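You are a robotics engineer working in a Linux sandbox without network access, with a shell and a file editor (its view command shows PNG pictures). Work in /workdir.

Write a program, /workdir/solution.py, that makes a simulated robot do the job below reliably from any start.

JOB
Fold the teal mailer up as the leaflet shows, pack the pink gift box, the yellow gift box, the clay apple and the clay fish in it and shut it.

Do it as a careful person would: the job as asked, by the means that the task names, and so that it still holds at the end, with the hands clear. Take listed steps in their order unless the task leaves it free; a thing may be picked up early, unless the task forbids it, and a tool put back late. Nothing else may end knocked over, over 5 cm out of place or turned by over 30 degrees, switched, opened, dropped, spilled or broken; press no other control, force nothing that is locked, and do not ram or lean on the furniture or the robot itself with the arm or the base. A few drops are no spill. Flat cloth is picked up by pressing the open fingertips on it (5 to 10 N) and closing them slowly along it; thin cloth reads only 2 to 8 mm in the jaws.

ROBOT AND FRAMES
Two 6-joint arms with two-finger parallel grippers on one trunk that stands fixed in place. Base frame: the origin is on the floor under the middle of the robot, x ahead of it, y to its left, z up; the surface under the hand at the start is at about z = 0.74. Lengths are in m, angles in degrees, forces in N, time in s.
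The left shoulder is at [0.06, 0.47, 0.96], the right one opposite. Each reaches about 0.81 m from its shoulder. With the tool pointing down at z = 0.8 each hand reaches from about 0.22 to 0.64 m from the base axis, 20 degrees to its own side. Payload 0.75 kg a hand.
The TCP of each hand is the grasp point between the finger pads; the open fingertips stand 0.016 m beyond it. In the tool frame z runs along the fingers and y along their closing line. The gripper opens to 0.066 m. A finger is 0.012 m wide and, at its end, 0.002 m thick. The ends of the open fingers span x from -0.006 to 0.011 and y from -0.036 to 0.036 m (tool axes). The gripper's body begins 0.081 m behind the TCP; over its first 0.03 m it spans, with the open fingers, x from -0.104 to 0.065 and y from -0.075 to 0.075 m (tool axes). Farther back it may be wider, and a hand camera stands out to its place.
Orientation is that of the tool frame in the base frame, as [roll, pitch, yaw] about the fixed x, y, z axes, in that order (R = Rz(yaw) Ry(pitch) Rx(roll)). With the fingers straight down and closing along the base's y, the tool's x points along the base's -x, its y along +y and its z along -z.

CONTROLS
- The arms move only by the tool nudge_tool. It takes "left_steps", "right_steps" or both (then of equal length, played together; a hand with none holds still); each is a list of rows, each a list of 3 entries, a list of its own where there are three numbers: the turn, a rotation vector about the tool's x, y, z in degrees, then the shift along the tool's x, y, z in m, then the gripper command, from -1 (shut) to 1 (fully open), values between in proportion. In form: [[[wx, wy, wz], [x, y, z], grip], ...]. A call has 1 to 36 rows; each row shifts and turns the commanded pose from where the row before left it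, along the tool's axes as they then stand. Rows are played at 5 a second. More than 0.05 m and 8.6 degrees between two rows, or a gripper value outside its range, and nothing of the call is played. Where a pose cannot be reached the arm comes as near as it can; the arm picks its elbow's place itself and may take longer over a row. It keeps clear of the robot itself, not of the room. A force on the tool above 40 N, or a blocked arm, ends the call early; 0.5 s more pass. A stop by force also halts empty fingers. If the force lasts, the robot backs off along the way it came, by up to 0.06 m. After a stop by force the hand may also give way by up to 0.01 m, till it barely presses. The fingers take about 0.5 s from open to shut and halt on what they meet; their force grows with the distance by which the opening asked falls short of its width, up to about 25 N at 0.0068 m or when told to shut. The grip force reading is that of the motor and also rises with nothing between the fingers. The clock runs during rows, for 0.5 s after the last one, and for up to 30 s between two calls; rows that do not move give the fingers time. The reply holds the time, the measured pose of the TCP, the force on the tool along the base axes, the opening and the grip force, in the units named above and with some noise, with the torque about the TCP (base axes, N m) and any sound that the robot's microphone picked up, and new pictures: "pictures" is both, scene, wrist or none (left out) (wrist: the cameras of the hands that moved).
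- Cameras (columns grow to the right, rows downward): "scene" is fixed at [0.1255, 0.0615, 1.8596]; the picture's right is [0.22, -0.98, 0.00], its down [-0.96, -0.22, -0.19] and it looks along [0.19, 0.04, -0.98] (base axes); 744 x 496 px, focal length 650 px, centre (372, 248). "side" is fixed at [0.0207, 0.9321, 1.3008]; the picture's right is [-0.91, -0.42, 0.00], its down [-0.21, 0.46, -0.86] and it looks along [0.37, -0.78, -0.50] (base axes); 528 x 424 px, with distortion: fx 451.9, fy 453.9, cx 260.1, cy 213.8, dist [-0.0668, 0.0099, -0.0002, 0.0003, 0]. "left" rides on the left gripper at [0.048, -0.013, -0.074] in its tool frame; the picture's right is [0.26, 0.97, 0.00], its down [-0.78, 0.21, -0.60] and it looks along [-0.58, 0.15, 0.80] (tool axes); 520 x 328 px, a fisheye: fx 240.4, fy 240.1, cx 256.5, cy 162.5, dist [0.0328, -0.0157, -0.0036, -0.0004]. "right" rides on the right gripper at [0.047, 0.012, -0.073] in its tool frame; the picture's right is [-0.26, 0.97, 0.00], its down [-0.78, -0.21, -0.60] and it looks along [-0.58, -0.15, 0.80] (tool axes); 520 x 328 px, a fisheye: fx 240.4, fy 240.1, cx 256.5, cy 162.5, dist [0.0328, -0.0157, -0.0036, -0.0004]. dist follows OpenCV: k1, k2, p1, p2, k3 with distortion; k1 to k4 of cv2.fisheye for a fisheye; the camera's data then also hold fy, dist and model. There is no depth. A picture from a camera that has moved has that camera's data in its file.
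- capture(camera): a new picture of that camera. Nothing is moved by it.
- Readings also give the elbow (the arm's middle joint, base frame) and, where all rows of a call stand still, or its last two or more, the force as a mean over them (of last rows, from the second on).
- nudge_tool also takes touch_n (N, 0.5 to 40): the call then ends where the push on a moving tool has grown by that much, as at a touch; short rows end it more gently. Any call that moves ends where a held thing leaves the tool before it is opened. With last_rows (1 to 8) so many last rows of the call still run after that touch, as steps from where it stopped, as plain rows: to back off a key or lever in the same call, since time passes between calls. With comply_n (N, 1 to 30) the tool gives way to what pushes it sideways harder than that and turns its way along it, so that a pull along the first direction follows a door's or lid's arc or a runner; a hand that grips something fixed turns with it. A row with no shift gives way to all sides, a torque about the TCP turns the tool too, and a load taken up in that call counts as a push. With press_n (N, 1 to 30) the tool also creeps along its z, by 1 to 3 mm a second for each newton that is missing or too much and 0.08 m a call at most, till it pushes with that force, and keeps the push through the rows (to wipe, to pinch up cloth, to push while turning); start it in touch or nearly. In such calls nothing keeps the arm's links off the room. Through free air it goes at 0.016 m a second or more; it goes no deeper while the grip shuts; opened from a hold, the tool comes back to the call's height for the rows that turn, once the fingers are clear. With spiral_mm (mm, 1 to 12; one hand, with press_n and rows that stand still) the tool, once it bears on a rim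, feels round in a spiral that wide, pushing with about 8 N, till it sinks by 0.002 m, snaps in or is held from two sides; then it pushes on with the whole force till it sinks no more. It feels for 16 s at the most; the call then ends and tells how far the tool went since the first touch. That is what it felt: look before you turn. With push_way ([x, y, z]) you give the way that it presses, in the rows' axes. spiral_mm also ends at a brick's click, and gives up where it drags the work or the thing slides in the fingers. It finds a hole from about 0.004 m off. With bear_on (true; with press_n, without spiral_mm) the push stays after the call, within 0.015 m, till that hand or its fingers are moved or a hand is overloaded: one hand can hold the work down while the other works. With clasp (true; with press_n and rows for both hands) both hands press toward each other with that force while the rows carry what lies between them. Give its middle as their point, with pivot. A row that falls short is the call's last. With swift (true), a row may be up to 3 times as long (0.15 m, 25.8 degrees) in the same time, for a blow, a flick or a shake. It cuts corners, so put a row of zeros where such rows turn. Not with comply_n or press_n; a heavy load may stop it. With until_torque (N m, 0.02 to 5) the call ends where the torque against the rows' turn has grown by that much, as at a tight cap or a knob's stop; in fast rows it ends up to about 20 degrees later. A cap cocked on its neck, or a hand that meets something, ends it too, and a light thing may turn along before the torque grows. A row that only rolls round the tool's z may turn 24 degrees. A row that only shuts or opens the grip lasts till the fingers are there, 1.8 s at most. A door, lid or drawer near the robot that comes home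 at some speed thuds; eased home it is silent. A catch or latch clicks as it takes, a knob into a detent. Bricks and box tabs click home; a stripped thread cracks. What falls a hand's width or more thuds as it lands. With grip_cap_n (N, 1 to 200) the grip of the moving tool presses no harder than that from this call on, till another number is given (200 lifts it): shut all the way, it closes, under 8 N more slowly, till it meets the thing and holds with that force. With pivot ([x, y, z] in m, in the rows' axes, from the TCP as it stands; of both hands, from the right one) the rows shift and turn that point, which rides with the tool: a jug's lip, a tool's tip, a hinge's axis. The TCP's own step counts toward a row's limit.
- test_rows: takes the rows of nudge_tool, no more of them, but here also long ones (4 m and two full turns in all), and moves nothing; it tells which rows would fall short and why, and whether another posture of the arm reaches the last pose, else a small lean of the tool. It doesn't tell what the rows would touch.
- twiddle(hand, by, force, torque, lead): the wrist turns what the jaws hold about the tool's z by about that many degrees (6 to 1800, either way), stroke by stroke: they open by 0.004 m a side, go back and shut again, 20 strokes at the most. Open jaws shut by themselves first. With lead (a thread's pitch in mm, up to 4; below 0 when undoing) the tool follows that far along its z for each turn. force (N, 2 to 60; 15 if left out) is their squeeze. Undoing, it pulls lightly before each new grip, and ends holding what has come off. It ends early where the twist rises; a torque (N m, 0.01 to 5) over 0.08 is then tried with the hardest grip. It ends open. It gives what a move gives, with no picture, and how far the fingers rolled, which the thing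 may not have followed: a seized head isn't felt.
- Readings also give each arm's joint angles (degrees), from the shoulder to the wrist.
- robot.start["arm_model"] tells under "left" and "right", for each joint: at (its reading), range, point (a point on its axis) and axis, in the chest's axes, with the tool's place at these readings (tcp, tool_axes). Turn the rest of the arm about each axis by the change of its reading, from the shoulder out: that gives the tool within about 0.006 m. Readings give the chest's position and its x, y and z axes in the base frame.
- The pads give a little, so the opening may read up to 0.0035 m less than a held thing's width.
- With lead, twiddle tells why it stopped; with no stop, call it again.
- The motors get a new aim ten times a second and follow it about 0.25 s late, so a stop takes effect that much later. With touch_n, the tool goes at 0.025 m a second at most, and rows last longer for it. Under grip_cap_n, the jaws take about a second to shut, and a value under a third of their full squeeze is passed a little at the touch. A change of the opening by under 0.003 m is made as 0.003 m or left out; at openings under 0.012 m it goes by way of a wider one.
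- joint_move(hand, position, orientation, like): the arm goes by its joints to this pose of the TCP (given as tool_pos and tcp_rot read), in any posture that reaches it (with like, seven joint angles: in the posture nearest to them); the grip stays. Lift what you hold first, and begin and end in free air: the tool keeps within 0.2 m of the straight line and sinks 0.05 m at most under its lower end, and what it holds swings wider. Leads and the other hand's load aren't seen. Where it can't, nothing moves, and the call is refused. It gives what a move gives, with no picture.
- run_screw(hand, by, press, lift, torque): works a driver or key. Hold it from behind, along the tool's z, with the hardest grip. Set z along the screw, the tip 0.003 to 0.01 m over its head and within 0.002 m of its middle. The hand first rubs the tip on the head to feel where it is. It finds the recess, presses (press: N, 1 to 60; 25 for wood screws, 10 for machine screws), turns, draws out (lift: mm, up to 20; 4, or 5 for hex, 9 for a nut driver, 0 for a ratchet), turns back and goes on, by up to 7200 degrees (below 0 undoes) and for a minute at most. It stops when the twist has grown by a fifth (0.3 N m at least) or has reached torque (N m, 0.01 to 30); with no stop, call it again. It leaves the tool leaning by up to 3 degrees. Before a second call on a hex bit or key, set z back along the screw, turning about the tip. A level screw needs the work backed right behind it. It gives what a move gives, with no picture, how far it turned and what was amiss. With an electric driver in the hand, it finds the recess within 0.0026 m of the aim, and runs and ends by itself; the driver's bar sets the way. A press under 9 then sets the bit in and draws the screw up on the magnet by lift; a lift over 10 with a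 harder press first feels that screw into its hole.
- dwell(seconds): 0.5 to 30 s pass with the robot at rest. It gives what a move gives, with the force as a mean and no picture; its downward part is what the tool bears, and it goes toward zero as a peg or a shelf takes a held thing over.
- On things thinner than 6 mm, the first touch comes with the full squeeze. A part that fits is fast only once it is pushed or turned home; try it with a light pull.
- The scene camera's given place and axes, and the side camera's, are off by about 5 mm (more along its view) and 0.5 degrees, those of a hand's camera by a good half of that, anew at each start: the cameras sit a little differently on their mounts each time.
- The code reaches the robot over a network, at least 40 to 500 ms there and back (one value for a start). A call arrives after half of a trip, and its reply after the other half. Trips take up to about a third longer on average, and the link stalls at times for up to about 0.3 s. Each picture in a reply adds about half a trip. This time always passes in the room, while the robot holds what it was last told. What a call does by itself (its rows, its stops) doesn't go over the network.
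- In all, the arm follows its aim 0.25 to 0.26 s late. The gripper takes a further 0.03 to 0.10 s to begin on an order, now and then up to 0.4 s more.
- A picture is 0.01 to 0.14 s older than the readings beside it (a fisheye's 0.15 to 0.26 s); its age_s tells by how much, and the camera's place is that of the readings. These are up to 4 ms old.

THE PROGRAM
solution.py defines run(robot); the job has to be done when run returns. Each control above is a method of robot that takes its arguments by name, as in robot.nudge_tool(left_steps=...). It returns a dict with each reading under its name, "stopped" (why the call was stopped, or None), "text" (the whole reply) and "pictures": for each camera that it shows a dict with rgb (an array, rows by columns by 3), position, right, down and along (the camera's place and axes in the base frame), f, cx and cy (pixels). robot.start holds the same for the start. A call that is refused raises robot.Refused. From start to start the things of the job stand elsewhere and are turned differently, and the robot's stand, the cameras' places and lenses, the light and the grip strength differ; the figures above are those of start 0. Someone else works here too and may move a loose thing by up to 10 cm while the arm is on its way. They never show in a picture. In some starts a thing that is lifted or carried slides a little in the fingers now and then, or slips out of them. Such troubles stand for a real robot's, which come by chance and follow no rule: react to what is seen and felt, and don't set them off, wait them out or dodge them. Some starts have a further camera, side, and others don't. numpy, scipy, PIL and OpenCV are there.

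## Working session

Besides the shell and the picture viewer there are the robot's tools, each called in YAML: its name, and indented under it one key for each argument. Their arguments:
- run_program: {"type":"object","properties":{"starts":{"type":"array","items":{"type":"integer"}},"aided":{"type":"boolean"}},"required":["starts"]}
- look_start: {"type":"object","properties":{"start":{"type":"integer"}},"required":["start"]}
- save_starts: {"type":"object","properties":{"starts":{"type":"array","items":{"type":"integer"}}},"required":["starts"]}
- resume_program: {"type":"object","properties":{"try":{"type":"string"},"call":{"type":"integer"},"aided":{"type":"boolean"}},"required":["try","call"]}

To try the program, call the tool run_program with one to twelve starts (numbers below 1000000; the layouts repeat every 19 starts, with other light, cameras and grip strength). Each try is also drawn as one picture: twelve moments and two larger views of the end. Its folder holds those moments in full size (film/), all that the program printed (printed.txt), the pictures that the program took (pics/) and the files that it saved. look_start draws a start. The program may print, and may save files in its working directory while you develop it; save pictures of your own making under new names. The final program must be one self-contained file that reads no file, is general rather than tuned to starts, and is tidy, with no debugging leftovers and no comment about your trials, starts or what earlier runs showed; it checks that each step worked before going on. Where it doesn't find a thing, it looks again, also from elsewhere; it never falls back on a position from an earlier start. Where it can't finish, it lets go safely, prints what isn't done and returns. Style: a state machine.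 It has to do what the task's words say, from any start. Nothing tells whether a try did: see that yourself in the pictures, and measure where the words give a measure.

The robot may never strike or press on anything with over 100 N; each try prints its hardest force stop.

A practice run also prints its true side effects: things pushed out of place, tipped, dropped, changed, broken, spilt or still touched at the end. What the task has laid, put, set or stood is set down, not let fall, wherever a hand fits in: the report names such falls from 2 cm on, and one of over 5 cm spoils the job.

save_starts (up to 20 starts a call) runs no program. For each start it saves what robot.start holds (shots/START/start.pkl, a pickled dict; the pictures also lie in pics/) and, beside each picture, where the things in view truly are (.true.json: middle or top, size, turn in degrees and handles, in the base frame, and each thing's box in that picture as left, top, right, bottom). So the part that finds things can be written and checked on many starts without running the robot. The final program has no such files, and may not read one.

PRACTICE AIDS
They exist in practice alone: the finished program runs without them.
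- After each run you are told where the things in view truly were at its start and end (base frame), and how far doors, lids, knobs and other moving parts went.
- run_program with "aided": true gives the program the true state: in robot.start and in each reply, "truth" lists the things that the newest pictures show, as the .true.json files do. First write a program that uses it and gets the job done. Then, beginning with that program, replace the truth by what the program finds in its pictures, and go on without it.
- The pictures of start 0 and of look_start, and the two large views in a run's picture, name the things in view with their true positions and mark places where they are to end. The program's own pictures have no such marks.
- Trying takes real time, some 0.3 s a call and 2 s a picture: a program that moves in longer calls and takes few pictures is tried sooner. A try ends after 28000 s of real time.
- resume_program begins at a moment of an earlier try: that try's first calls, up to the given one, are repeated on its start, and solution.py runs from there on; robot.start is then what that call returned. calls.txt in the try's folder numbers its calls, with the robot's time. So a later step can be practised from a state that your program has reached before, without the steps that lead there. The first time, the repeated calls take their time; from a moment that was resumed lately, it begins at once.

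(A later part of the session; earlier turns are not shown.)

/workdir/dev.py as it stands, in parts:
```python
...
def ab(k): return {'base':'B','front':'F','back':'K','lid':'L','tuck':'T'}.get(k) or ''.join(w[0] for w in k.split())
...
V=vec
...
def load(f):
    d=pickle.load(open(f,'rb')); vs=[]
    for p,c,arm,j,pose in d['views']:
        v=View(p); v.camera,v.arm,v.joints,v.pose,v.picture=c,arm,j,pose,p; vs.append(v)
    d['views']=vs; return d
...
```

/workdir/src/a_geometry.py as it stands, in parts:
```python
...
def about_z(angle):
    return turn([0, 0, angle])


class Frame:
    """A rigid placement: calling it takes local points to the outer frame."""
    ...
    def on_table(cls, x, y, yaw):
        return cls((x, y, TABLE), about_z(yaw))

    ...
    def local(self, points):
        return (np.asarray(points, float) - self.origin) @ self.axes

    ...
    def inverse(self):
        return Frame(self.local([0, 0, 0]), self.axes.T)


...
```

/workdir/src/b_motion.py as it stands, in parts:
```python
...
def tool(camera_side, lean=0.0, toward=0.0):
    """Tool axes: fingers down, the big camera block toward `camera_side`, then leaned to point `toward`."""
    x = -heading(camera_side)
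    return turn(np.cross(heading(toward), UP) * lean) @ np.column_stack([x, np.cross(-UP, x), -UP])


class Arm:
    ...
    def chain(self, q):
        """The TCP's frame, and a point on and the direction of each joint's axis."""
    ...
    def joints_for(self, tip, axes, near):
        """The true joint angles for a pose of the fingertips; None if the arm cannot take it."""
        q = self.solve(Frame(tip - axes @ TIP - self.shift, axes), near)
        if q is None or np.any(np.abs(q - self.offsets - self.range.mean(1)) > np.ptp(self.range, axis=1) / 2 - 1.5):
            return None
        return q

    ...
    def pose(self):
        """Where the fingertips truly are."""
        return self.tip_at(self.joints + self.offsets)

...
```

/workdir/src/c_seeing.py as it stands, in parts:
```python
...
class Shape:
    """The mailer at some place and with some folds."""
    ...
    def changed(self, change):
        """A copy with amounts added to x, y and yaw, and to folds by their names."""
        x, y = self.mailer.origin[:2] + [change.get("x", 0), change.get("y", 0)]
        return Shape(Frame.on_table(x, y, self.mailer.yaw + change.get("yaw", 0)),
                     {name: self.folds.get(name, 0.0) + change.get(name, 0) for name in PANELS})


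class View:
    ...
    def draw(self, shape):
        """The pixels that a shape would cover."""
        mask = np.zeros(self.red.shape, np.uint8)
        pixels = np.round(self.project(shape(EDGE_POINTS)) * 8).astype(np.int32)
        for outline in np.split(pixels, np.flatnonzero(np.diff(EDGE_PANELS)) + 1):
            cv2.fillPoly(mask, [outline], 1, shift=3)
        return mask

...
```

```bash
cd /workdir && cat src/e_folding.py src/f_closing.py; cat st; cat t8.py t11.py
```

```text
# ---------------------------------------------------------------- folding

WALL_HOLD = vec(-46, -WALL_HINGE, 9)     # where the holding hand clamps the front wall
FRONT_HOLD = Way(vec(10, -86, 4), to_front(5) @ tool(0, 22, 0), opening(24))     # presses the flat front wall down


def finger_at(point, axes, width, toward, push=NO_PUSH):
    """The way that puts the tip of the finger which lies farther `toward` on a point."""
    across = axes[:, 1] * np.sign(axes[:, 1] @ heading(toward))
    return Way(point - across * width / 2, axes, opening(width), push)


def on_panel(name, u, v, folds):
    """A point on the outer face of a panel, and the panel's axes."""
    frame = panel_frames(folds)[name]
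    return frame(vec(u, v, 0)), frame.axes


def swung(point, angle):
    """Where a point of the flat lid goes as the back wall turns up."""
    hinge = vec(0, WALL_HINGE, BOARD / 2)
    return hinge + to_front(angle) @ (point - hinge)


def behind_wing(angle, u, force=0, under=None):
    """The way that lays one finger behind the wing, with the back wall turned up by `angle`."""
    normal = to_front(angle) @ UP
    axes = tool(90, 50, 180) @ about_z(-min(angle, 100))
    under = 12 * max(0, 1 - angle / 90) if under is None else under
    tip = swung(vec(u, WALL_HINGE + 128, 0), angle) - normal * under + axes[:, 1] * FULL_OPENING / 2
    return Way(tip, axes, OPEN, normal * force)


def on_inner_wall(outer, top, inner, distance):
    """A point just off the right inner wall's outer face, `distance` from its crease, and the way it gives."""
    point, axes = on_panel("right inner", INNER_HINGE + distance, -3,
                           {"right outer": outer, "right top": top, "right inner": inner})
    return point - axes[:, 2], axes[:, 2]


def astride(u, z, width=None, push=NO_PUSH):
    """The way that holds the fingers across a side wall; they are shut if no width is given."""
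    return Way(vec(u, -3, z), to_front(20) @ tool(270), SHUT if width is None else opening(width), push)


class Folder(Carrier):
    """The folding moves. Each is written for the right hand at work on the right side, the left one holding."""

    def act(self, side, work=None, hold=None, **options):
        paths = {s: [mirrored(way, side) for way in ways] for s, ways in ((side, work), (-side, hold)) if ways}
        self.go(self.mailer, paths, **options)

    def squeeze(self, side, work, hold=None, **options):
        """Like act, for closing the fingers on card that gives way, which the robot may take for a lost hold."""
        for _ in range(4):
            try:
                return self.act(side, work, hold, **options)
            except Stopped as reason:
                if "left the tool" not in str(reason):
                    raise
                self.act(side, hold=[Way()])
        raise Stopped("the fingers found no hold")

    def where(self, side):
        """Where the fingertips of one hand are, as on the right side of the mailer."""
        return self.mailer.local(self.arms[side].pose.origin) * vec(side, 1, 1)

    def aside(self, side, work=None, hold=None):
        """Turns the hands, beside the mailer, into the poses that these ways have."""
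        self.act(side, work and [Way(ASIDE, work.axes, work.grip, NO_PUSH)],
                 hold and [Way(ASIDE * vec(-1, 1, 1), hold.axes, hold.grip, NO_PUSH)], by_joints=True)

    def hold_down(self, side, way, force, work=None):
        """Sets the holding hand down, and presses from where it has truly come to rest."""
        over = way.tip + vec(0, -6, 95)
        self.act(side, hold=[Way(over, way.axes, way.grip)])
        self.act(side, work, [Way(way.tip + 11 * UP)], step=20)
        self.act(side, hold=[Way(way.tip, push=-5 * UP)], step=2.5)
        arm = self.arms[-side]
        arm.aim = arm.joints + arm.offsets
        self.act(side, hold=[Way(push=-force * UP * 0.7), Way(push=-force * UP), Way()])

    def let_go(self, side, work=None):
        """Takes the holding hand up and aside."""
        at = self.mailer.local(self.arms[-side].goal.origin) * vec(side, 1, 1)
        self.act(side, work, [Way(at + 6 * UP, push=NO_PUSH), Way(at + vec(-10, -6, 95)), Way(ASIDE * vec(-1, 1, 1))])

    def hold_wall(self, side, work=None):
        """Holds the mailer down by its front wall, which the fingers clamp upright."""
        holding = Way(WALL_HOLD + vec(0, -6, 91), tool(180, 12, 0), opening(60))
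        self.aside(side, work and work[0], holding)
        self.act(side, hold=[holding])
        self.act(side, work, [Way(WALL_HOLD + vec(0, -4, 31)), Way(WALL_HOLD)], step=20)
        self.act(side, hold=[Way(grip=opening(width)) for width in (45, 30, 18, 8, 0, 0)])
        self.act(side, hold=[Way(push=-force * UP) for force in (8, 15, 22, 22)])

    def release_wall(self, side, work=None):
        self.act(side, hold=[Way(push=NO_PUSH), Way(grip=opening(40)), Way(), Way()])
        self.let_go(side, work)

    def crack_front(self):
        """With the front wall held down, lifts all the rest by a wing's edge, which starts the front wall's crease."""
        corner, outward, hinge = vec(112, 215.4, 0), heading(71), vec(0, -WALL_HINGE, BOARD / 2)
        steep = turn(np.cross(UP, outward) * 8) @ tool(161, 28, 161)

        def edge(angle, along=0.0, across=0.0, off=0.0, up=0.0):
            point = hinge + to_front(angle) @ (corner + outward * off - hinge) + UP * (2 + up)
            return finger_at(point, steep, FULL_OPENING, 71, to_front(angle) @ (UP * across - outward * along))

        self.aside(1, edge(0), FRONT_HOLD)
        self.act(1, [edge(0, off=9, up=70)])
        self.hold_down(1, FRONT_HOLD, 22, [edge(0, off=9, up=15), edge(0, across=-3, off=9)])
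        self.act(1, [edge(0, 0, -3), edge(0, 5, -3), Way(), Way()], step=4)
        self.act(1, [edge(0.5, 5), edge(8, 5, 1)], step=4)
        self.act(1, [edge(16, 4, 1), edge(26, 2.5, 1.2, -3), edge(38, 1.5, 1.5, -6), edge(50, 1, 1.5, -8)], step=10)
        self.wait(3)
        self.act(1, [edge(35, off=-4), edge(22, off=4), edge(14, off=18), edge(14, off=18, up=60)], step=15)

    def lift_lid(self):
        """Slips a finger under a wing while the held front wall keeps the rest up, and swings the lid up with it."""
        if self.folds["front"] < 8:
            self.crack_front()
        else:
            self.aside(1, behind_wing(0, 155), FRONT_HOLD)
            self.hold_down(1, FRONT_HOLD, 10)
        self.act(1, [behind_wing(0, 160, under=-90)], by_joints=True)
        self.act(1, [behind_wing(0, 150, under=-15), behind_wing(0, 146, under=-1)], step=15)
        self.act(1, [behind_wing(0, 114, under=-1)], step=8)
        self.act(1, hold=[Way(FRONT_HOLD.tip + 6 * UP, push=NO_PUSH), Way(FRONT_HOLD.tip + 60 * UP)], step=10)
        self.hold_down(1, Way(vec(5, -20, 4), tool(0, 25, 0), opening(40)), 25)
        self.act(1, [behind_wing(6, 104, 1, 2), behind_wing(14, 96, 2)], step=6)
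        self.act(1, [behind_wing(angle, u, 2.5) for angle, u in ((25, 94), (40, 96), (55, 102), (70, 108), (80, 110))],
                 step=8)
        self.act(1, [behind_wing(angle, u) for angle, u in ((65, 112), (50, 115), (35, 170))], step=14)
        self.let_go(1, [Way(ASIDE)])
        self.look({"back": (0, 30, 70), "lid": (-5, 5, 50), "front": (0, 18, 45)})

    def raise_front(self):
        """Hooks a finger under the front wall's edge, then bends the wall far over so that it stays upright."""
        steep, leaning = to_front(8) @ tool(180, 18, 180), to_front(10) @ tool(180, 35, 180)

        def at(v, z, push=NO_PUSH, axes=steep, width=FULL_OPENING):
            return finger_at(vec(24, v, z), axes, width, 270, push)

        def face(angle, force):
            point, axes = on_panel("front", 24, -WALL_HINGE - 44, {"front": angle})
            return at(point[1], point[2] + 4, force * axes[:, 2], leaning, 26)

        holding = Way(vec(-12, 26, 6), tool(5, 40, 5) @ about_z(-12), opening(28))
        self.aside(1, at(0, 0), holding)
        self.act(1, [at(-126, 70)])
        self.hold_down(1, holding, 25, [at(-126, 25), at(-123, 4)])
        self.act(1, [at(-112, 5, vec(0, 1, 0)), at(-104, 16, vec(0, 3, 1)), at(-95, 28, vec(0, 4, 1)),
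                     at(-80, 38, vec(0, 4, 1), leaning, 46), at(-61, 44, vec(0, 4, 0), leaning, 26)],
                 [Way(push=vec(0, -3, -25))], step=6)
        self.act(1, [face(105, 5), face(120, 5), face(135, 5), face(150, 7)], step=6)
        self.wait(10)
        self.act(1, [face(angle, 0) for angle in range(135, 59, -15)], step=12)
        self.let_go(1, [at(-90, 100, axes=leaning, width=26), Way(ASIDE)])
        self.look({"front": (0, 85, 100), "left front ear": (-45, -5, 10), "right front ear": (-45, -5, 10)})

    def raise_back(self):
        """Bends the back wall far over, with a finger behind one of the lid's wings, so that it stays upright."""
        holding = Way(vec(-138, -12, 7), tool(0, 50, 0), OPEN)
        self.aside(1, behind_wing(25, 0), holding)
        self.hold_down(1, holding, 28, [behind_wing(25, 170), behind_wing(25, 105)])
        self.act(1, [behind_wing(angle, 94, 2.5) for angle in (45, 60, 75, 90, 105, 120, 132, 143, 154)], step=8)
        self.wait(10)
        self.act(1, [behind_wing(angle, u) for angle, u in ((135, 95), (120, 100), (100, 110), (80, 118), (74, 170))],
                 step=12)
        self.let_go(1, [Way(ASIDE)])
        self.look({"back": (20, 82, 110), "lid": (-5, 12, 50),
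                   "left back ear": (-45, -10, 20), "right back ear": (-45, -10, 20)})

    def fold_ears(self, side):
        """Swings the two ears of one side far in, so that they stay square to their walls."""
        def ear(end, angle, force=0, r=44, z=14):
            along, normal = vec(cosd(angle), -end * sind(angle), 0), vec(sind(angle), end * cosd(angle), 0)
            poses = ((151, 45, 195), (88, 50, 168)) if end > 0 else ((124, 48, 163), (150, 42, 168))
            axes = tool(*(np.interp(angle, (0, 148), pair) for pair in zip(*poses)))
            return Way(vec(EAR_HINGE, 60 * end, z) + along * r + normal * 5, axes, SHUT, -normal * force)

        self.hold_wall(side, [ear(1, -30, r=110, z=60)])
        for end in (1, -1):
            self.act(side, [ear(end, 0, r=72, z=25), ear(end, -32, r=68), ear(end, -32)], step=20)
            self.act(side, [ear(end, angle, 2.5) for angle in (-15, 0, 20, 40, 60, 80, 100, 120, 135, 148)], step=8)
            self.wait(8)
            self.act(side, [ear(end, angle) for angle in (120, 95, 70)] + [ear(end, 40, r=90, z=30)], step=15)
        self.release_wall(side, [Way(ASIDE)])
        self.look({"front": (55, 78, 100), "back": (55, 78, 100),
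                   **{f"{SIDES[side]} {end} ear": (-30, 90, 130) for end in ENDS.values()}})

    def set_back_wall(self, side):
        """Nudges the back wall upright again, which the ears have pushed out."""
        self.aside(side, behind_wing(76, 0))
        self.act(side, [behind_wing(76, 170), behind_wing(76, 105)], step=20)
        self.act(side, [behind_wing(104, 105, 1.5)] + [Way()] * 4, step=8)
        self.act(side, [behind_wing(82, 108), behind_wing(82, 170), Way(ASIDE)], step=20)

    def raise_side(self, side):
        """Lifts the mailer to get a finger under a side wall, then breaks the wall's three creases with it."""
        def flat(u, z):
            return finger_at(vec(u, -3, z), tool(90, 42, 180), FULL_OPENING, 0)

        def under(outer, top, inner, distance, force, lean):
            point, normal = on_inner_wall(outer, top, inner, distance)
            return finger_at(point, tool(90, lean, 180), FULL_OPENING, 0, normal * force)

        self.aside(side, flat(0, 0))
        self.act(side, [flat(250, 40), flat(240, 12)], [Way(push=NO_PUSH), Way(WALL_HOLD + 34 * UP)], step=8)
        self.act(side, [flat(230, 4), flat(194, 4)], step=8)
        self.act(side, hold=[Way(WALL_HOLD)], step=6)
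        self.act(side, hold=[Way(push=-force * UP) for force in (8, 15, 22, 22)])
        self.act(side, [under(outer, 20, 10, 22, 2, lean)
                        for outer, lean in ((20, 42), (32, 42), (45, 42), (60, 45), (75, 48))], step=6)
        self.act(side, [under(90, 22, 12, 16, 6, 50), under(90, 45, 15, 14, 8, 50), under(90, 68, 15, 13, 9, 50)], step=4)
        self.act(side, [under(90, 90, 15, 10, 12, 45), Way(), Way(), under(90, 90, 35, 15, 9, 35),
                        under(90, 90, 50, 17, 8, 28), Way()], step=3)
        self.act(side, [under(90, 70, 35, 20, 0, 40), under(75, 55, 25, 20, 0, 45), under(40, 45, 20, 20, 0, 45),
                        Way(ASIDE)], step=12)

    def roll_side(self, side):
        """Stands the outer wall against the ears and rolls the inner wall over them, down into the mailer."""
        def over(outer, top, inner, distance, force, lean, width=None):
            point, normal = on_inner_wall(outer, top, inner, distance)
            return finger_at(point + vec(1, 0, 0), to_front(20) @ tool(270, lean, 180), width or 98 - point[0], 180,
                             normal * force)

        self.aside(side, over(40, 40, 30, 20, 0, 15, 45))
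        self.act(side, [Way(vec(185, -3, 95)), over(38, 50, 25, 14, 0, 15, 45)], step=20)
        self.act(side, [over(55, 52, 25, 14, 1, 15, 45), over(75, 56, 28, 17, 2, 15, 45),
                        over(90, 60, 30, 20, 3, 15, 40)], step=6)
        self.act(side, [over(90, 80, 42, 22, 5, 12), over(90, 90, 55, 26, 5, 6)], step=3)
        self.act(side, [astride(81, 36, 34), astride(80, 10, 36), Way()], step=4)

    def seat_tabs(self, side):
        """Pinches the inner wall's foot over the slots and presses the wall home; tells whether it clicked."""
        clicks = self.clicks
        for way in (astride(83, 10, 26), astride(85, 11, 20), astride(90, 12)):
            self.squeeze(side, [way, Way(), Way(), Way()])
        self.squeeze(side, [Way()] * 4, grip_cap_n=10)
        wall = self.where(side)[0]
        self.squeeze(side, [Way(push=-10 * UP), astride(wall, 9, push=-20 * UP)] + [Way()] * 5)
        self.act(side, [astride(wall, 10, 30), Way(), Way(), Way()], grip_cap_n=200)
        self.act(side, [astride(wall, 78, 30)], step=15)
        self.act(side, [astride(wall - 2, 76), Way(), Way(), Way()])
        self.act(side, [astride(wall - 2, 64, push=-3 * UP), Way()], step=2.5)
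        self.act(side, [Way(push=-force * UP) for force in (8, 13, 18, 22, 26, 26, 26)])
        self.act(side, [Way(push=NO_PUSH), astride(wall, 85)], step=15)
        return self.clicks - clicks

    def open_lid(self, side, far=-28):
        """Bends the lid back, out of the way, with the fingers astride its edge."""
        def front(lid, u=68, gap=0.0, force=0):
            frame = panel_frames({"back": 88, "lid": lid})["lid"]
            axes = tool(90, 50, 180) @ about_z(-90 - 0.6 * lid)
            return finger_at(frame(vec(u, LID_HINGE + 72, BOARD + gap)), axes, FULL_OPENING, 270,
                             -frame.axes[:, 2] * force)

        self.aside(side, front(5))
        self.act(side, [front(5, 160, 32), front(5, gap=32)], step=20)
        self.act(side, [front(lid, force=3) for lid in np.linspace(5, far, 4)], step=8)
        self.wait(3)
        self.act(side, [front(-5, gap=28), front(-5, 160, 28), Way(ASIDE)], step=20)


# ---------------------------------------------------------------- shutting

LEVEL = tool(0, 74, 180)                 # fingers nearly level, pointing in from the right and closing along v
BACK_SET = 88.0                          # where the latched side walls hold the back wall
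LID_LENGTH = TUCK_HINGE - LID_HINGE


def on_lid(lid, u, height, ahead):
    """A point `height` from the lid's hinge and `ahead` of its middle plane, toward the inside."""
    return panel_frames({"back": BACK_SET, "lid": lid})["lid"](vec(u, LID_HINGE + height, BOARD / 2 + ahead))


def along_lid(lid):
    return to_front(BACK_SET + lid - 90) @ LEVEL


class Closer(Folder):
    """The moves that fold the lid's flaps and shut it."""

    def bend_tuck(self, side):
        """Pinches the tuck flap from the side and turns it about its crease."""
        lid = self.folds["lid"]

        def flap(tuck, u, width):
            tip = on_lid(lid, u, LID_LENGTH + 30 * cosd(tuck), 30 * sind(tuck))
            return Way(tip, to_front(BACK_SET + lid + tuck - 90) @ tool(0, 90, 180), opening(width), NO_PUSH)

        tuck = self.folds["tuck"]
        self.aside(side, flap(tuck, 0, 60))
        self.act(side, [flap(tuck, 150, 60), flap(tuck, 42, 60)])
        self.squeeze(side, [flap(tuck, 42, width) for width in (45, 30, 15, 0, 0, 0)])
        self.squeeze(side, [flap(angle, 42, 0) for angle in np.linspace(tuck, 108, 9)[1:]])
        self.wait(4)
        self.squeeze(side, [flap(angle, 42, 0) for angle in (90, 75, 62)])
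        self.act(side, [flap(62, 42, 24), Way(), Way()])
        self.act(side, [flap(62, 150, 24), Way(ASIDE)])

    def flatten_wing(self, side):
        """Pushes one wing round with a finger, and pinches it flat against the lid."""
        lid = self.folds["lid"]

        def wing(angle, gap=2.5, force=4):
            give = np.interp(angle, (0, 15, 45, 90, 135, 150), (0, 13, 15, 11, 5, 3))
            ahead = 35 * sind(angle) - gap * cosd(angle) + give
            width = max(44 * (angle <= 90), ahead + 6)
            tip = on_lid(lid, WING_HINGE + 35 * cosd(angle) + gap * sind(angle), 45, ahead - width / 2)
            return Way(tip, along_lid(lid), opening(width), -force * vec(sind(angle), cosd(angle), 0))

        start = wing(0, 26, 0)
        self.aside(side, start)
        self.act(side, [start._replace(tip=start.tip + vec(50, 0, 0)), start])
        self.act(side, [wing(0, force=0), wing(15), wing(30), wing(45)], step=6)
        self.act(side, [wing(angle) for angle in (60, 75, 90)], step=6)
        self.squeeze(side, [wing(angle) for angle in (105, 120, 135)], step=5)
        self.squeeze(side, [wing(150, force=0), Way(on_lid(lid, 48, 47, 2), grip=SHUT)] + [Way()] * 3, step=5)
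        self.wait(10)

    def free_wing(self, side, lid):
        """Slides the fingers off a flattened wing."""
        self.act(side, [Way(on_lid(lid, 48, 47, 5), along_lid(lid), opening(22), NO_PUSH), Way(), Way()])
        self.act(side, [Way(on_lid(lid, 70, 49, 8), grip=opening(34)), Way(on_lid(lid, 100, 52, 8))], step=8)
        self.act(side, [Way(on_lid(lid, 150, 52, 8)), Way(ASIDE)])

    def tip_lid(self, side, far=48):
        """Swings the lid forward while it is pinched, bearing down on the mailer through it."""
        self.squeeze(side, [Way(on_lid(lid, 48, 47, 2), along_lid(lid), push=-7 * UP)
                            for lid in np.linspace(self.folds["lid"], far, 7)], step=6, swing=5)
        self.wait(5)
        self.squeeze(side, [Way(on_lid(lid, 48, 47, 2), along_lid(lid), push=-3 * UP) for lid in (40, 30)], step=6)

    def tuck_in(self, side):
        """Forks the lid's front edge, one fingertip on the lid and one on the tuck flap, and leads the flap in."""
        upright = tool(180, 16, 180)

        def fork(lid, tuck, reach=35, lift=0.0, down=0, back=0):
            tilt = BACK_SET + lid - 90
            down_lid, down_tuck = vec(0, sind(tilt), -cosd(tilt)), vec(0, -sind(tilt + tuck), cosd(tilt + tuck))
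            front = on_lid(lid, -42, LID_LENGTH, 0) + down_tuck * reach + to_front(-90) @ down_tuck * 2
            rear = on_lid(lid, -42, LID_LENGTH, -2)
            if tilt > (180 - tuck) / 2:
                rear = rear + down_lid * reach
            else:
                rear = rear + down_lid * max(0, (rear - front)[2]) / cosd(tilt)
                rear = vec(-42, rear[1] + 2, front[2])
            across = rear - front
            return Way((front + rear) / 2 + lift * UP, to_front(bearing(across[1:])) @ upright,
                       opening(np.linalg.norm(across)), vec(0, back, -down))

        def press(lid, reach, lean, force):
            return finger_at(on_lid(lid, -42, LID_LENGTH - reach, -2), to_front(lean) @ upright, FULL_OPENING, 90,
                             -force * UP)

        def stop(gap, force=0, u=-62, z=40):
            return Way(vec(u, WALL_HINGE + 11 + gap, z), to_front(-22) @ tool(90, 50, 0), SHUT, vec(0, -force, 0))

        lid, tuck = self.folds["lid"], self.folds["tuck"]
        self.aside(side, fork(lid, tuck), stop(0))
        self.act(side, [Way(ASIDE + 80 * UP), fork(lid, tuck, lift=30), fork(lid, tuck, lift=8)],
                 [stop(30, u=-200, z=100)])
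        self.act(side, [fork(angle, tuck + 6, down=2) for angle in np.linspace(lid, 54, 5)], step=5)
        self.act(side, hold=[stop(24, u=-90, z=50), stop(12), stop(0), Way()], step=12)
        self.squeeze(side, [fork(54, angle, down=3, back=force) for angle, force in ((80, 2), (95, 4), (108, 4), (120, 4))],
                     [stop(0, force) for force in (2, 4, 4, 4)], step=4, swing=4)
        self.squeeze(side, [fork(angle, 120, down=4, back=4) for angle in (60, 66)], step=3)
        self.squeeze(side, [fork(74, 112, 25, down=4, back=2)], [stop(0, 2)], step=3)
        self.act(side, [press(75, 25, 15, 4), Way()], [stop(0)], step=4)
        self.act(side, [press(82, 28, 8, 5), press(92, 30, 0, 6)], step=4)
        self.act(side, [press(92, 30, 0, 12), Way(), Way()], [stop(20), stop(30, u=-200, z=100), Way(ASIDE * vec(-1, 1, 1))])
        self.wait(10)
        self.act(side, [Way(push=NO_PUSH), Way(vec(-20, -55, 110)), Way(ASIDE)])
#!/bin/bash
# st run [pattern]: states, looks and troubles of a run
for r in $(ls -d /workdir/runs/${1}*); do echo "# $(basename $r)"; grep -aE "=====|LOOK|TRUE|RECOVER|STOPPED|Trouble|Error|File|click|CAL" $r/log.txt | sed -E "s/<dev.Frame[^>]*>//; s/[(),']//g; s/ =====/ ==/; s/ \[-?[0-9]+\.[0-9] -?[0-9]+\.[0-9] -?[0-9]+\.[0-9] -?[0-9].*//; s/LOOK [a-z_]*:[0-9]*/SEE/; s/ +TRUE/   T/; s/ t0 / /; s/ 74[0-9]\]/]/" | awk -v from=${2:-0} '/^[0-9]/{on=($1>=from)} on' | cut -c1-${3:-170}; done
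from dev import *
import sys
x,y,yaw=map(float,sys.argv[1:4])
d=dryjob(Job,x,y,yaw,back=30,lid=10); d.look()
d.raise_front(); d.raise_back(); d.fold_ears(1); d.fold_ears(-1)
for s in(-1,1):
    n=SIDES[s]; d.hold_wall(s); d.set_back_wall(s); d.assume({'back':83,'front':88}); d.raise_side(s); d.assume({n+' outer':35,n+' top':45,n+' inner':20}); d.roll_side(s); d.assume({n+' outer':90,n+' top':90,n+' inner':90,'back':88}); d.seat_tabs(s); d.act(s,[Way(ASIDE)])
    if s<0: d.open_lid(s); d.assume({'lid':-9})
    d.release_wall(s); d.look()
d.hold_wall(1); d.bend_tuck(1); d.assume({'tuck':60}); d.flatten_wing(1); d.free_wing(1,-9); d.assume({'right wing':100}); d.release_wall(1); d.look()
d.hold_wall(-1); d.flatten_wing(-1); d.release_wall(-1); d.assume({'left wing':100}); d.tip_lid(-1); d.assume({'lid':25}); d.free_wing(-1,30); d.look(); d.tuck_in(1); d.look()
from dev import *
import sys
# re-run the perception on dumped looks
def show(f,draw=False):
    d=load(f); ex=d['ranges'] or {}; ranges={n:(l,h) for n,(l,_,h) in ex.items()}
    s=follow(d['views'],d['shape'],LOOSE,ranges); T=d['T']
    tr={k:T[k]['now'] for k in d['fresh'] if 'now' in T[k]}
    print(f[5:].replace('_start','s').replace('.pkl',''),' '.join('%s=%.0f/%s'%(ab(k),s.folds[k],'%.0f'%tr[k] if k in tr else '?') for k in PANELS if k in ex or (k in tr and abs(tr[k]-s.folds[k])>4)),'mis',*['%.2f'%v.misfit(s) for v in d['views']])
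    ims=[]
    for v in d['views']:
        im=np.ascontiguousarray(v.picture['rgb'][...,::-1]); px=v.project(s(EDGE_POINTS))
        for o in np.split(np.round(px*8).astype(np.int32),np.flatnonzero(np.diff(EDGE_PANELS))+1): cv2.polylines(im,[o],True,(0,0,255),1,cv2.LINE_AA,3)
        if v.camera=='scene':
            c=np.clip(px.mean(0).astype(int),(160,164),(584,332)); im=im[c[1]-164:c[1]+164,c[0]-160:c[0]+160]
        ims.append(im)
    return np.hstack(ims)
if __name__=='__main__':
    ims=[show(f) for a in sys.argv[1:] for f in sorted(glob.glob('runs/'+a))]; w=max(i.shape[1] for i in ims)
    cv2.imwrite('view/p.png',np.vstack([np.pad(i,((0,0),(0,w-i.shape[1]),(0,0))) for i in ims[-4:]]))
```

```bash
cd /workdir && ls runs/068_start3/look* runs/068_start9/look* && python3 t11.py '068_start3/look1[3-9]*.pkl' && ./st 068_start3 | tail -22
```

```text
runs/068_start3/look057.pkl
runs/068_start3/look066.pkl
runs/068_start3/look075.pkl
runs/068_start3/look094.pkl
runs/068_start3/look103.pkl
runs/068_start3/look114.pkl
runs/068_start3/look123.pkl
runs/068_start3/look137.pkl
runs/068_start3/look156.pkl
runs/068_start3/look175.pkl
runs/068_start9/look068.pkl
runs/068_start9/look077.pkl
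runs/068_start9/look086.pkl
runs/068_start9/look095.pkl
runs/068_start9/look104.pkl
runs/068_start9/look113.pkl
runs/068_start9/look132.pkl
runs/068_start9/look141.pkl
runs/068_start9/look150.pkl
runs/068_start9/look161.pkl
runs/068_start9/look170.pkl
runs/068_start9/look184.pkl
runs/068_start9/look203.pkl
runs/068_start9/look222.pkl
runs/068_start9/look241.pkl
068s3/look137 K=81/? L=14/? rfe=4/-0 rbe=-7/-1 rw=5/10 lfe=7/-0 lbe=-3/? mis 0.02 0.00 0.02
068s3/look156 F=87/? K=78/? rfe=85/85 rbe=93/90 lfe=7/-0 mis 0.00 0.00 0.01
068s3/look175 F=88/? K=77/? lfe=91/87 lbe=89/? mis 0.00 0.00 0.01
   T M[324 -1] y-93  t=158
75 == lift_lid t=158
94 SEE 323 1 -92.8 K=31 L=12 rw=2 T=-2 mis 0.00 0.00 0.00 
   T M[325 -1] y-93 rw=10 t=218
94 == slide_blank  t=218
103 SEE 373 -1 -91.0 K=31 L=11 rw=4 T=-2 mis 0.00 0.00 0.00 
   T M[375 -4] y-91  t=243
103 == raise_front t=243
114 SEE 377 -6 -90.5 K=29 F=14 L=13 rw=4 T=-2 mis 0.00 0.00 
   T M[379 -7] y-90 K=30 F=14 L=11 t=270
123 SEE 374 -3 -90.7 K=30 F=98 lfe=7 L=11 rfe=4 rw=6 mis 0.00 0.00 0.01 
   T M[377 -5] y-91  t=300
123 == raise_back t=300
137 SEE 371 -2 -91.7 K=81 F=98 lbe=-3 lfe=7 L=14 rbe=-7 rfe=4 rw=5 mis 0.02 0.00 0.02 
   T M[377 -5] y-91 rbe=-1 rw=10 t=349
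137 == fold_ears 1 t=349
156 SEE 373 -6 -93.4 K=78 F=87 lbe=-3 lfe=7 L=11 rbe=93 rfe=85 rw=8 mis 0.00 0.00 0.01 
   T M[375 -8] y-94 rbe=90 rfe=85 rw=10 t=418
156 == fold_ears -1 t=418
175 SEE 371 -6 -92.6 K=77 F=88 lbe=89 lfe=91 L=12 rbe=93 rfe=85 rw=9 mis 0.00 0.00 0.01 
   T M[373 -8] y-93 lfe=87 rfe=85 rw=10 t=489
175 == None t=489
```

View /workdir/view/p.png

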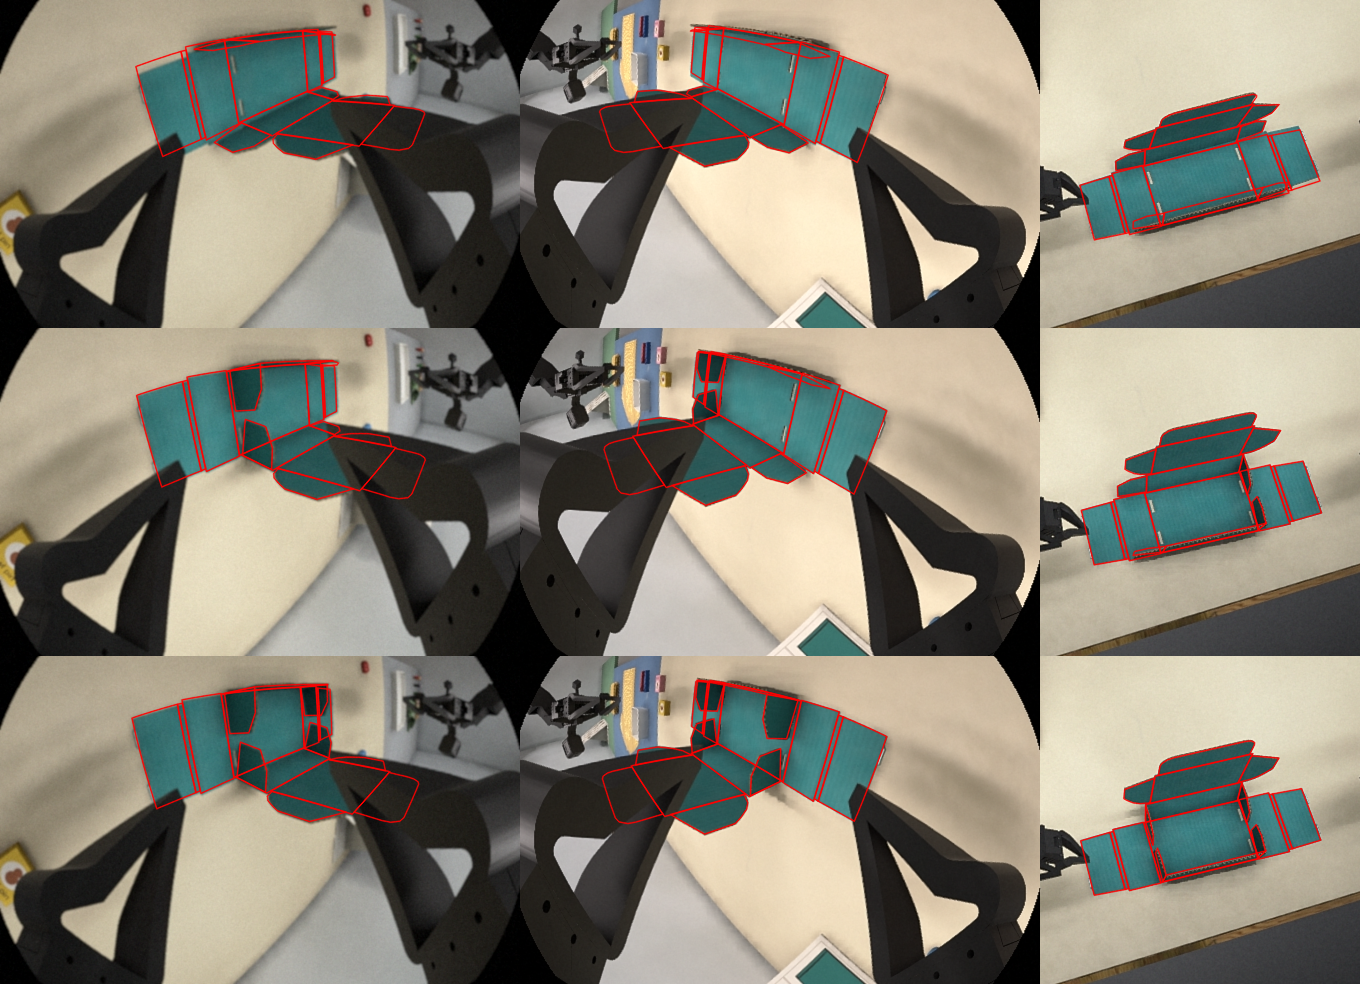

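```bash
cd /workdir && cat > t12.py <<'EOF'
from dev import *
d=load('runs/068_start3/look175.pkl'); v=d['views'][0]; arm=v.arm
mount=arm.chain(v.joints)[0].inverse()@v.given
hid=cv2.dilate((v.dark).astype(np.uint8),np.ones((5,5)))>0
hid[:130,60:460]=False
M=Frame.on_table(385,0,-90)
E={f'{s} {e} ear':90 for s in('left','right') for e in('front','back')}
W={f'{s} {e}':90 for s in('left','right') for e in('outer','top','inner')}
S1=dict(front=85,back=30,lid=11); S2=dict(E,front=84,back=78,lid=11); S3=dict(E,**W,front=88,back=88,lid=-9); S4=dict(S3,lid=23,tuck=60,**{'left wing':103,'right wing':103})
T=[(S1,'front',10),(S2,'front',-10),(S2,'right front ear',-90),(S2,'right back ear',-90),(S2,'back',10),(S2,'lid',10),(S3,'tuck',30),(S3,'right wing',90),(S4,'lid',10),(S4,'tuck',20),(S4,'right wing',-30),(S4,'left wing',-30)]
print(' '*40,*['%5s'%ab(k) for _,k,_ in T])
def ev(name,way):
    q=arm.joints_for(M(way.tip),M.axes@way.axes,NEUTRAL)
    if q is None: print(name,'no'); return
    v.pose=arm.chain(q)[0]@mount; o=[]
    for S,k,a in T:
        s=Shape(M,S); o.append(np.sum((v.draw(s)!=v.draw(s.changed({k:a})))&~hid))
    print('%-40s'%name,*['%5d'%x for x in o],q.round().astype(int),M.local(v.pose.origin).round())
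ev('WATCH',WATCHING)
for tip,z,cs,lean in [((240,100,180),40,90,48),((230,120,150),45,90,55),((200,130,170),50,90,45),((240,60,150),25,90,55),((210,60,200),15,180,25),((220,100,160),25,180,35),((240,40,130),10,180,42),((200,110,200),30,180,22),((220,90,170),25,150,35),((260,20,110),0,180,52),((250,80,110),20,180,50),((240,-70,150),-15,180,40)]:
    ev(str((tip,z,cs,lean)),Way(V(*tip),about_z(z)@tool(cs,lean,180)))
EOF
python3 t12.py
```

```text
                                             F     F   rfe   rbe     K     L     T    rw     L     T    rw    lw
WATCH                                      262   663    80   783  2443  1379   208  1578  2581   295     0    95 [ 13   6 123  57  62 -28] [304. -69. 250.]
((240, 100, 180), 40, 90, 48)              620   400   717    39  2703  1623     0   838  1561   799   125     0 [ 12  43  61  42 100 -30] [314. 100. 250.]
((230, 120, 150), 45, 90, 55)              485   328   705     0  3224  2118   102  1382  1691   777   369     0 [ 12  58  42  47 110 -29] [309. 132. 213.]
((200, 130, 170), 50, 90, 45) no
((240, 60, 150), 25, 90, 55)               595   410   546   425  3137  2185   245  1670  1589   714    61    49 [  9  33  90  52  83 -36] [319.  45. 213.]
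((210, 60, 200), 15, 180, 25)              823   478   798   295  3053  1988   872   889  1498   842     5     0 [ 23  19  88  26  71 -90] [291.  66. 262.]
((220, 100, 160), 25, 180, 35)             618   342  1025     0  4550  3014   927  1486  1653   694   342     0 [  16   33   77   35   79 -108] [307. 124. 207.]
((240, 40, 130), 10, 180, 42)              712   409   889   469  2911  2217   737  2257   921   171    94     0 [  13   21  108   50   61 -116] [335.  41. 166.]
((200, 110, 200), 30, 180, 22)             674   360   878     0  4121  2798  1410   174  1547   967   209     0 [ 23  34  63  22  86 -99] [273. 135. 266.]
((220, 90, 170), 25, 150, 35)              773   421   973    92  3540  2337   523  1289   705   136   161     0 [ 17  30  79  35  79 -78] [306.  90. 225.]
((260, 20, 110), 0, 180, 52)               613   391   645   656  3852  2355   718  1807  1888   468    28     0 [   7   20  122   69   57 -133] [359.   5. 129.]
((250, 80, 110), 20, 180, 50)              491   251  1023     0  3346  2118   364  2363  1325   363   371     0 [   8   35   91   51   75 -126] [347.  99. 133.]
((240, -70, 150), -15, 180, 40)             75   135     0  1022  3447  1923   572  1548  1526   239     0   100 [  24   -7  141   62   35 -100] [ 326. -109.  189.]
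```

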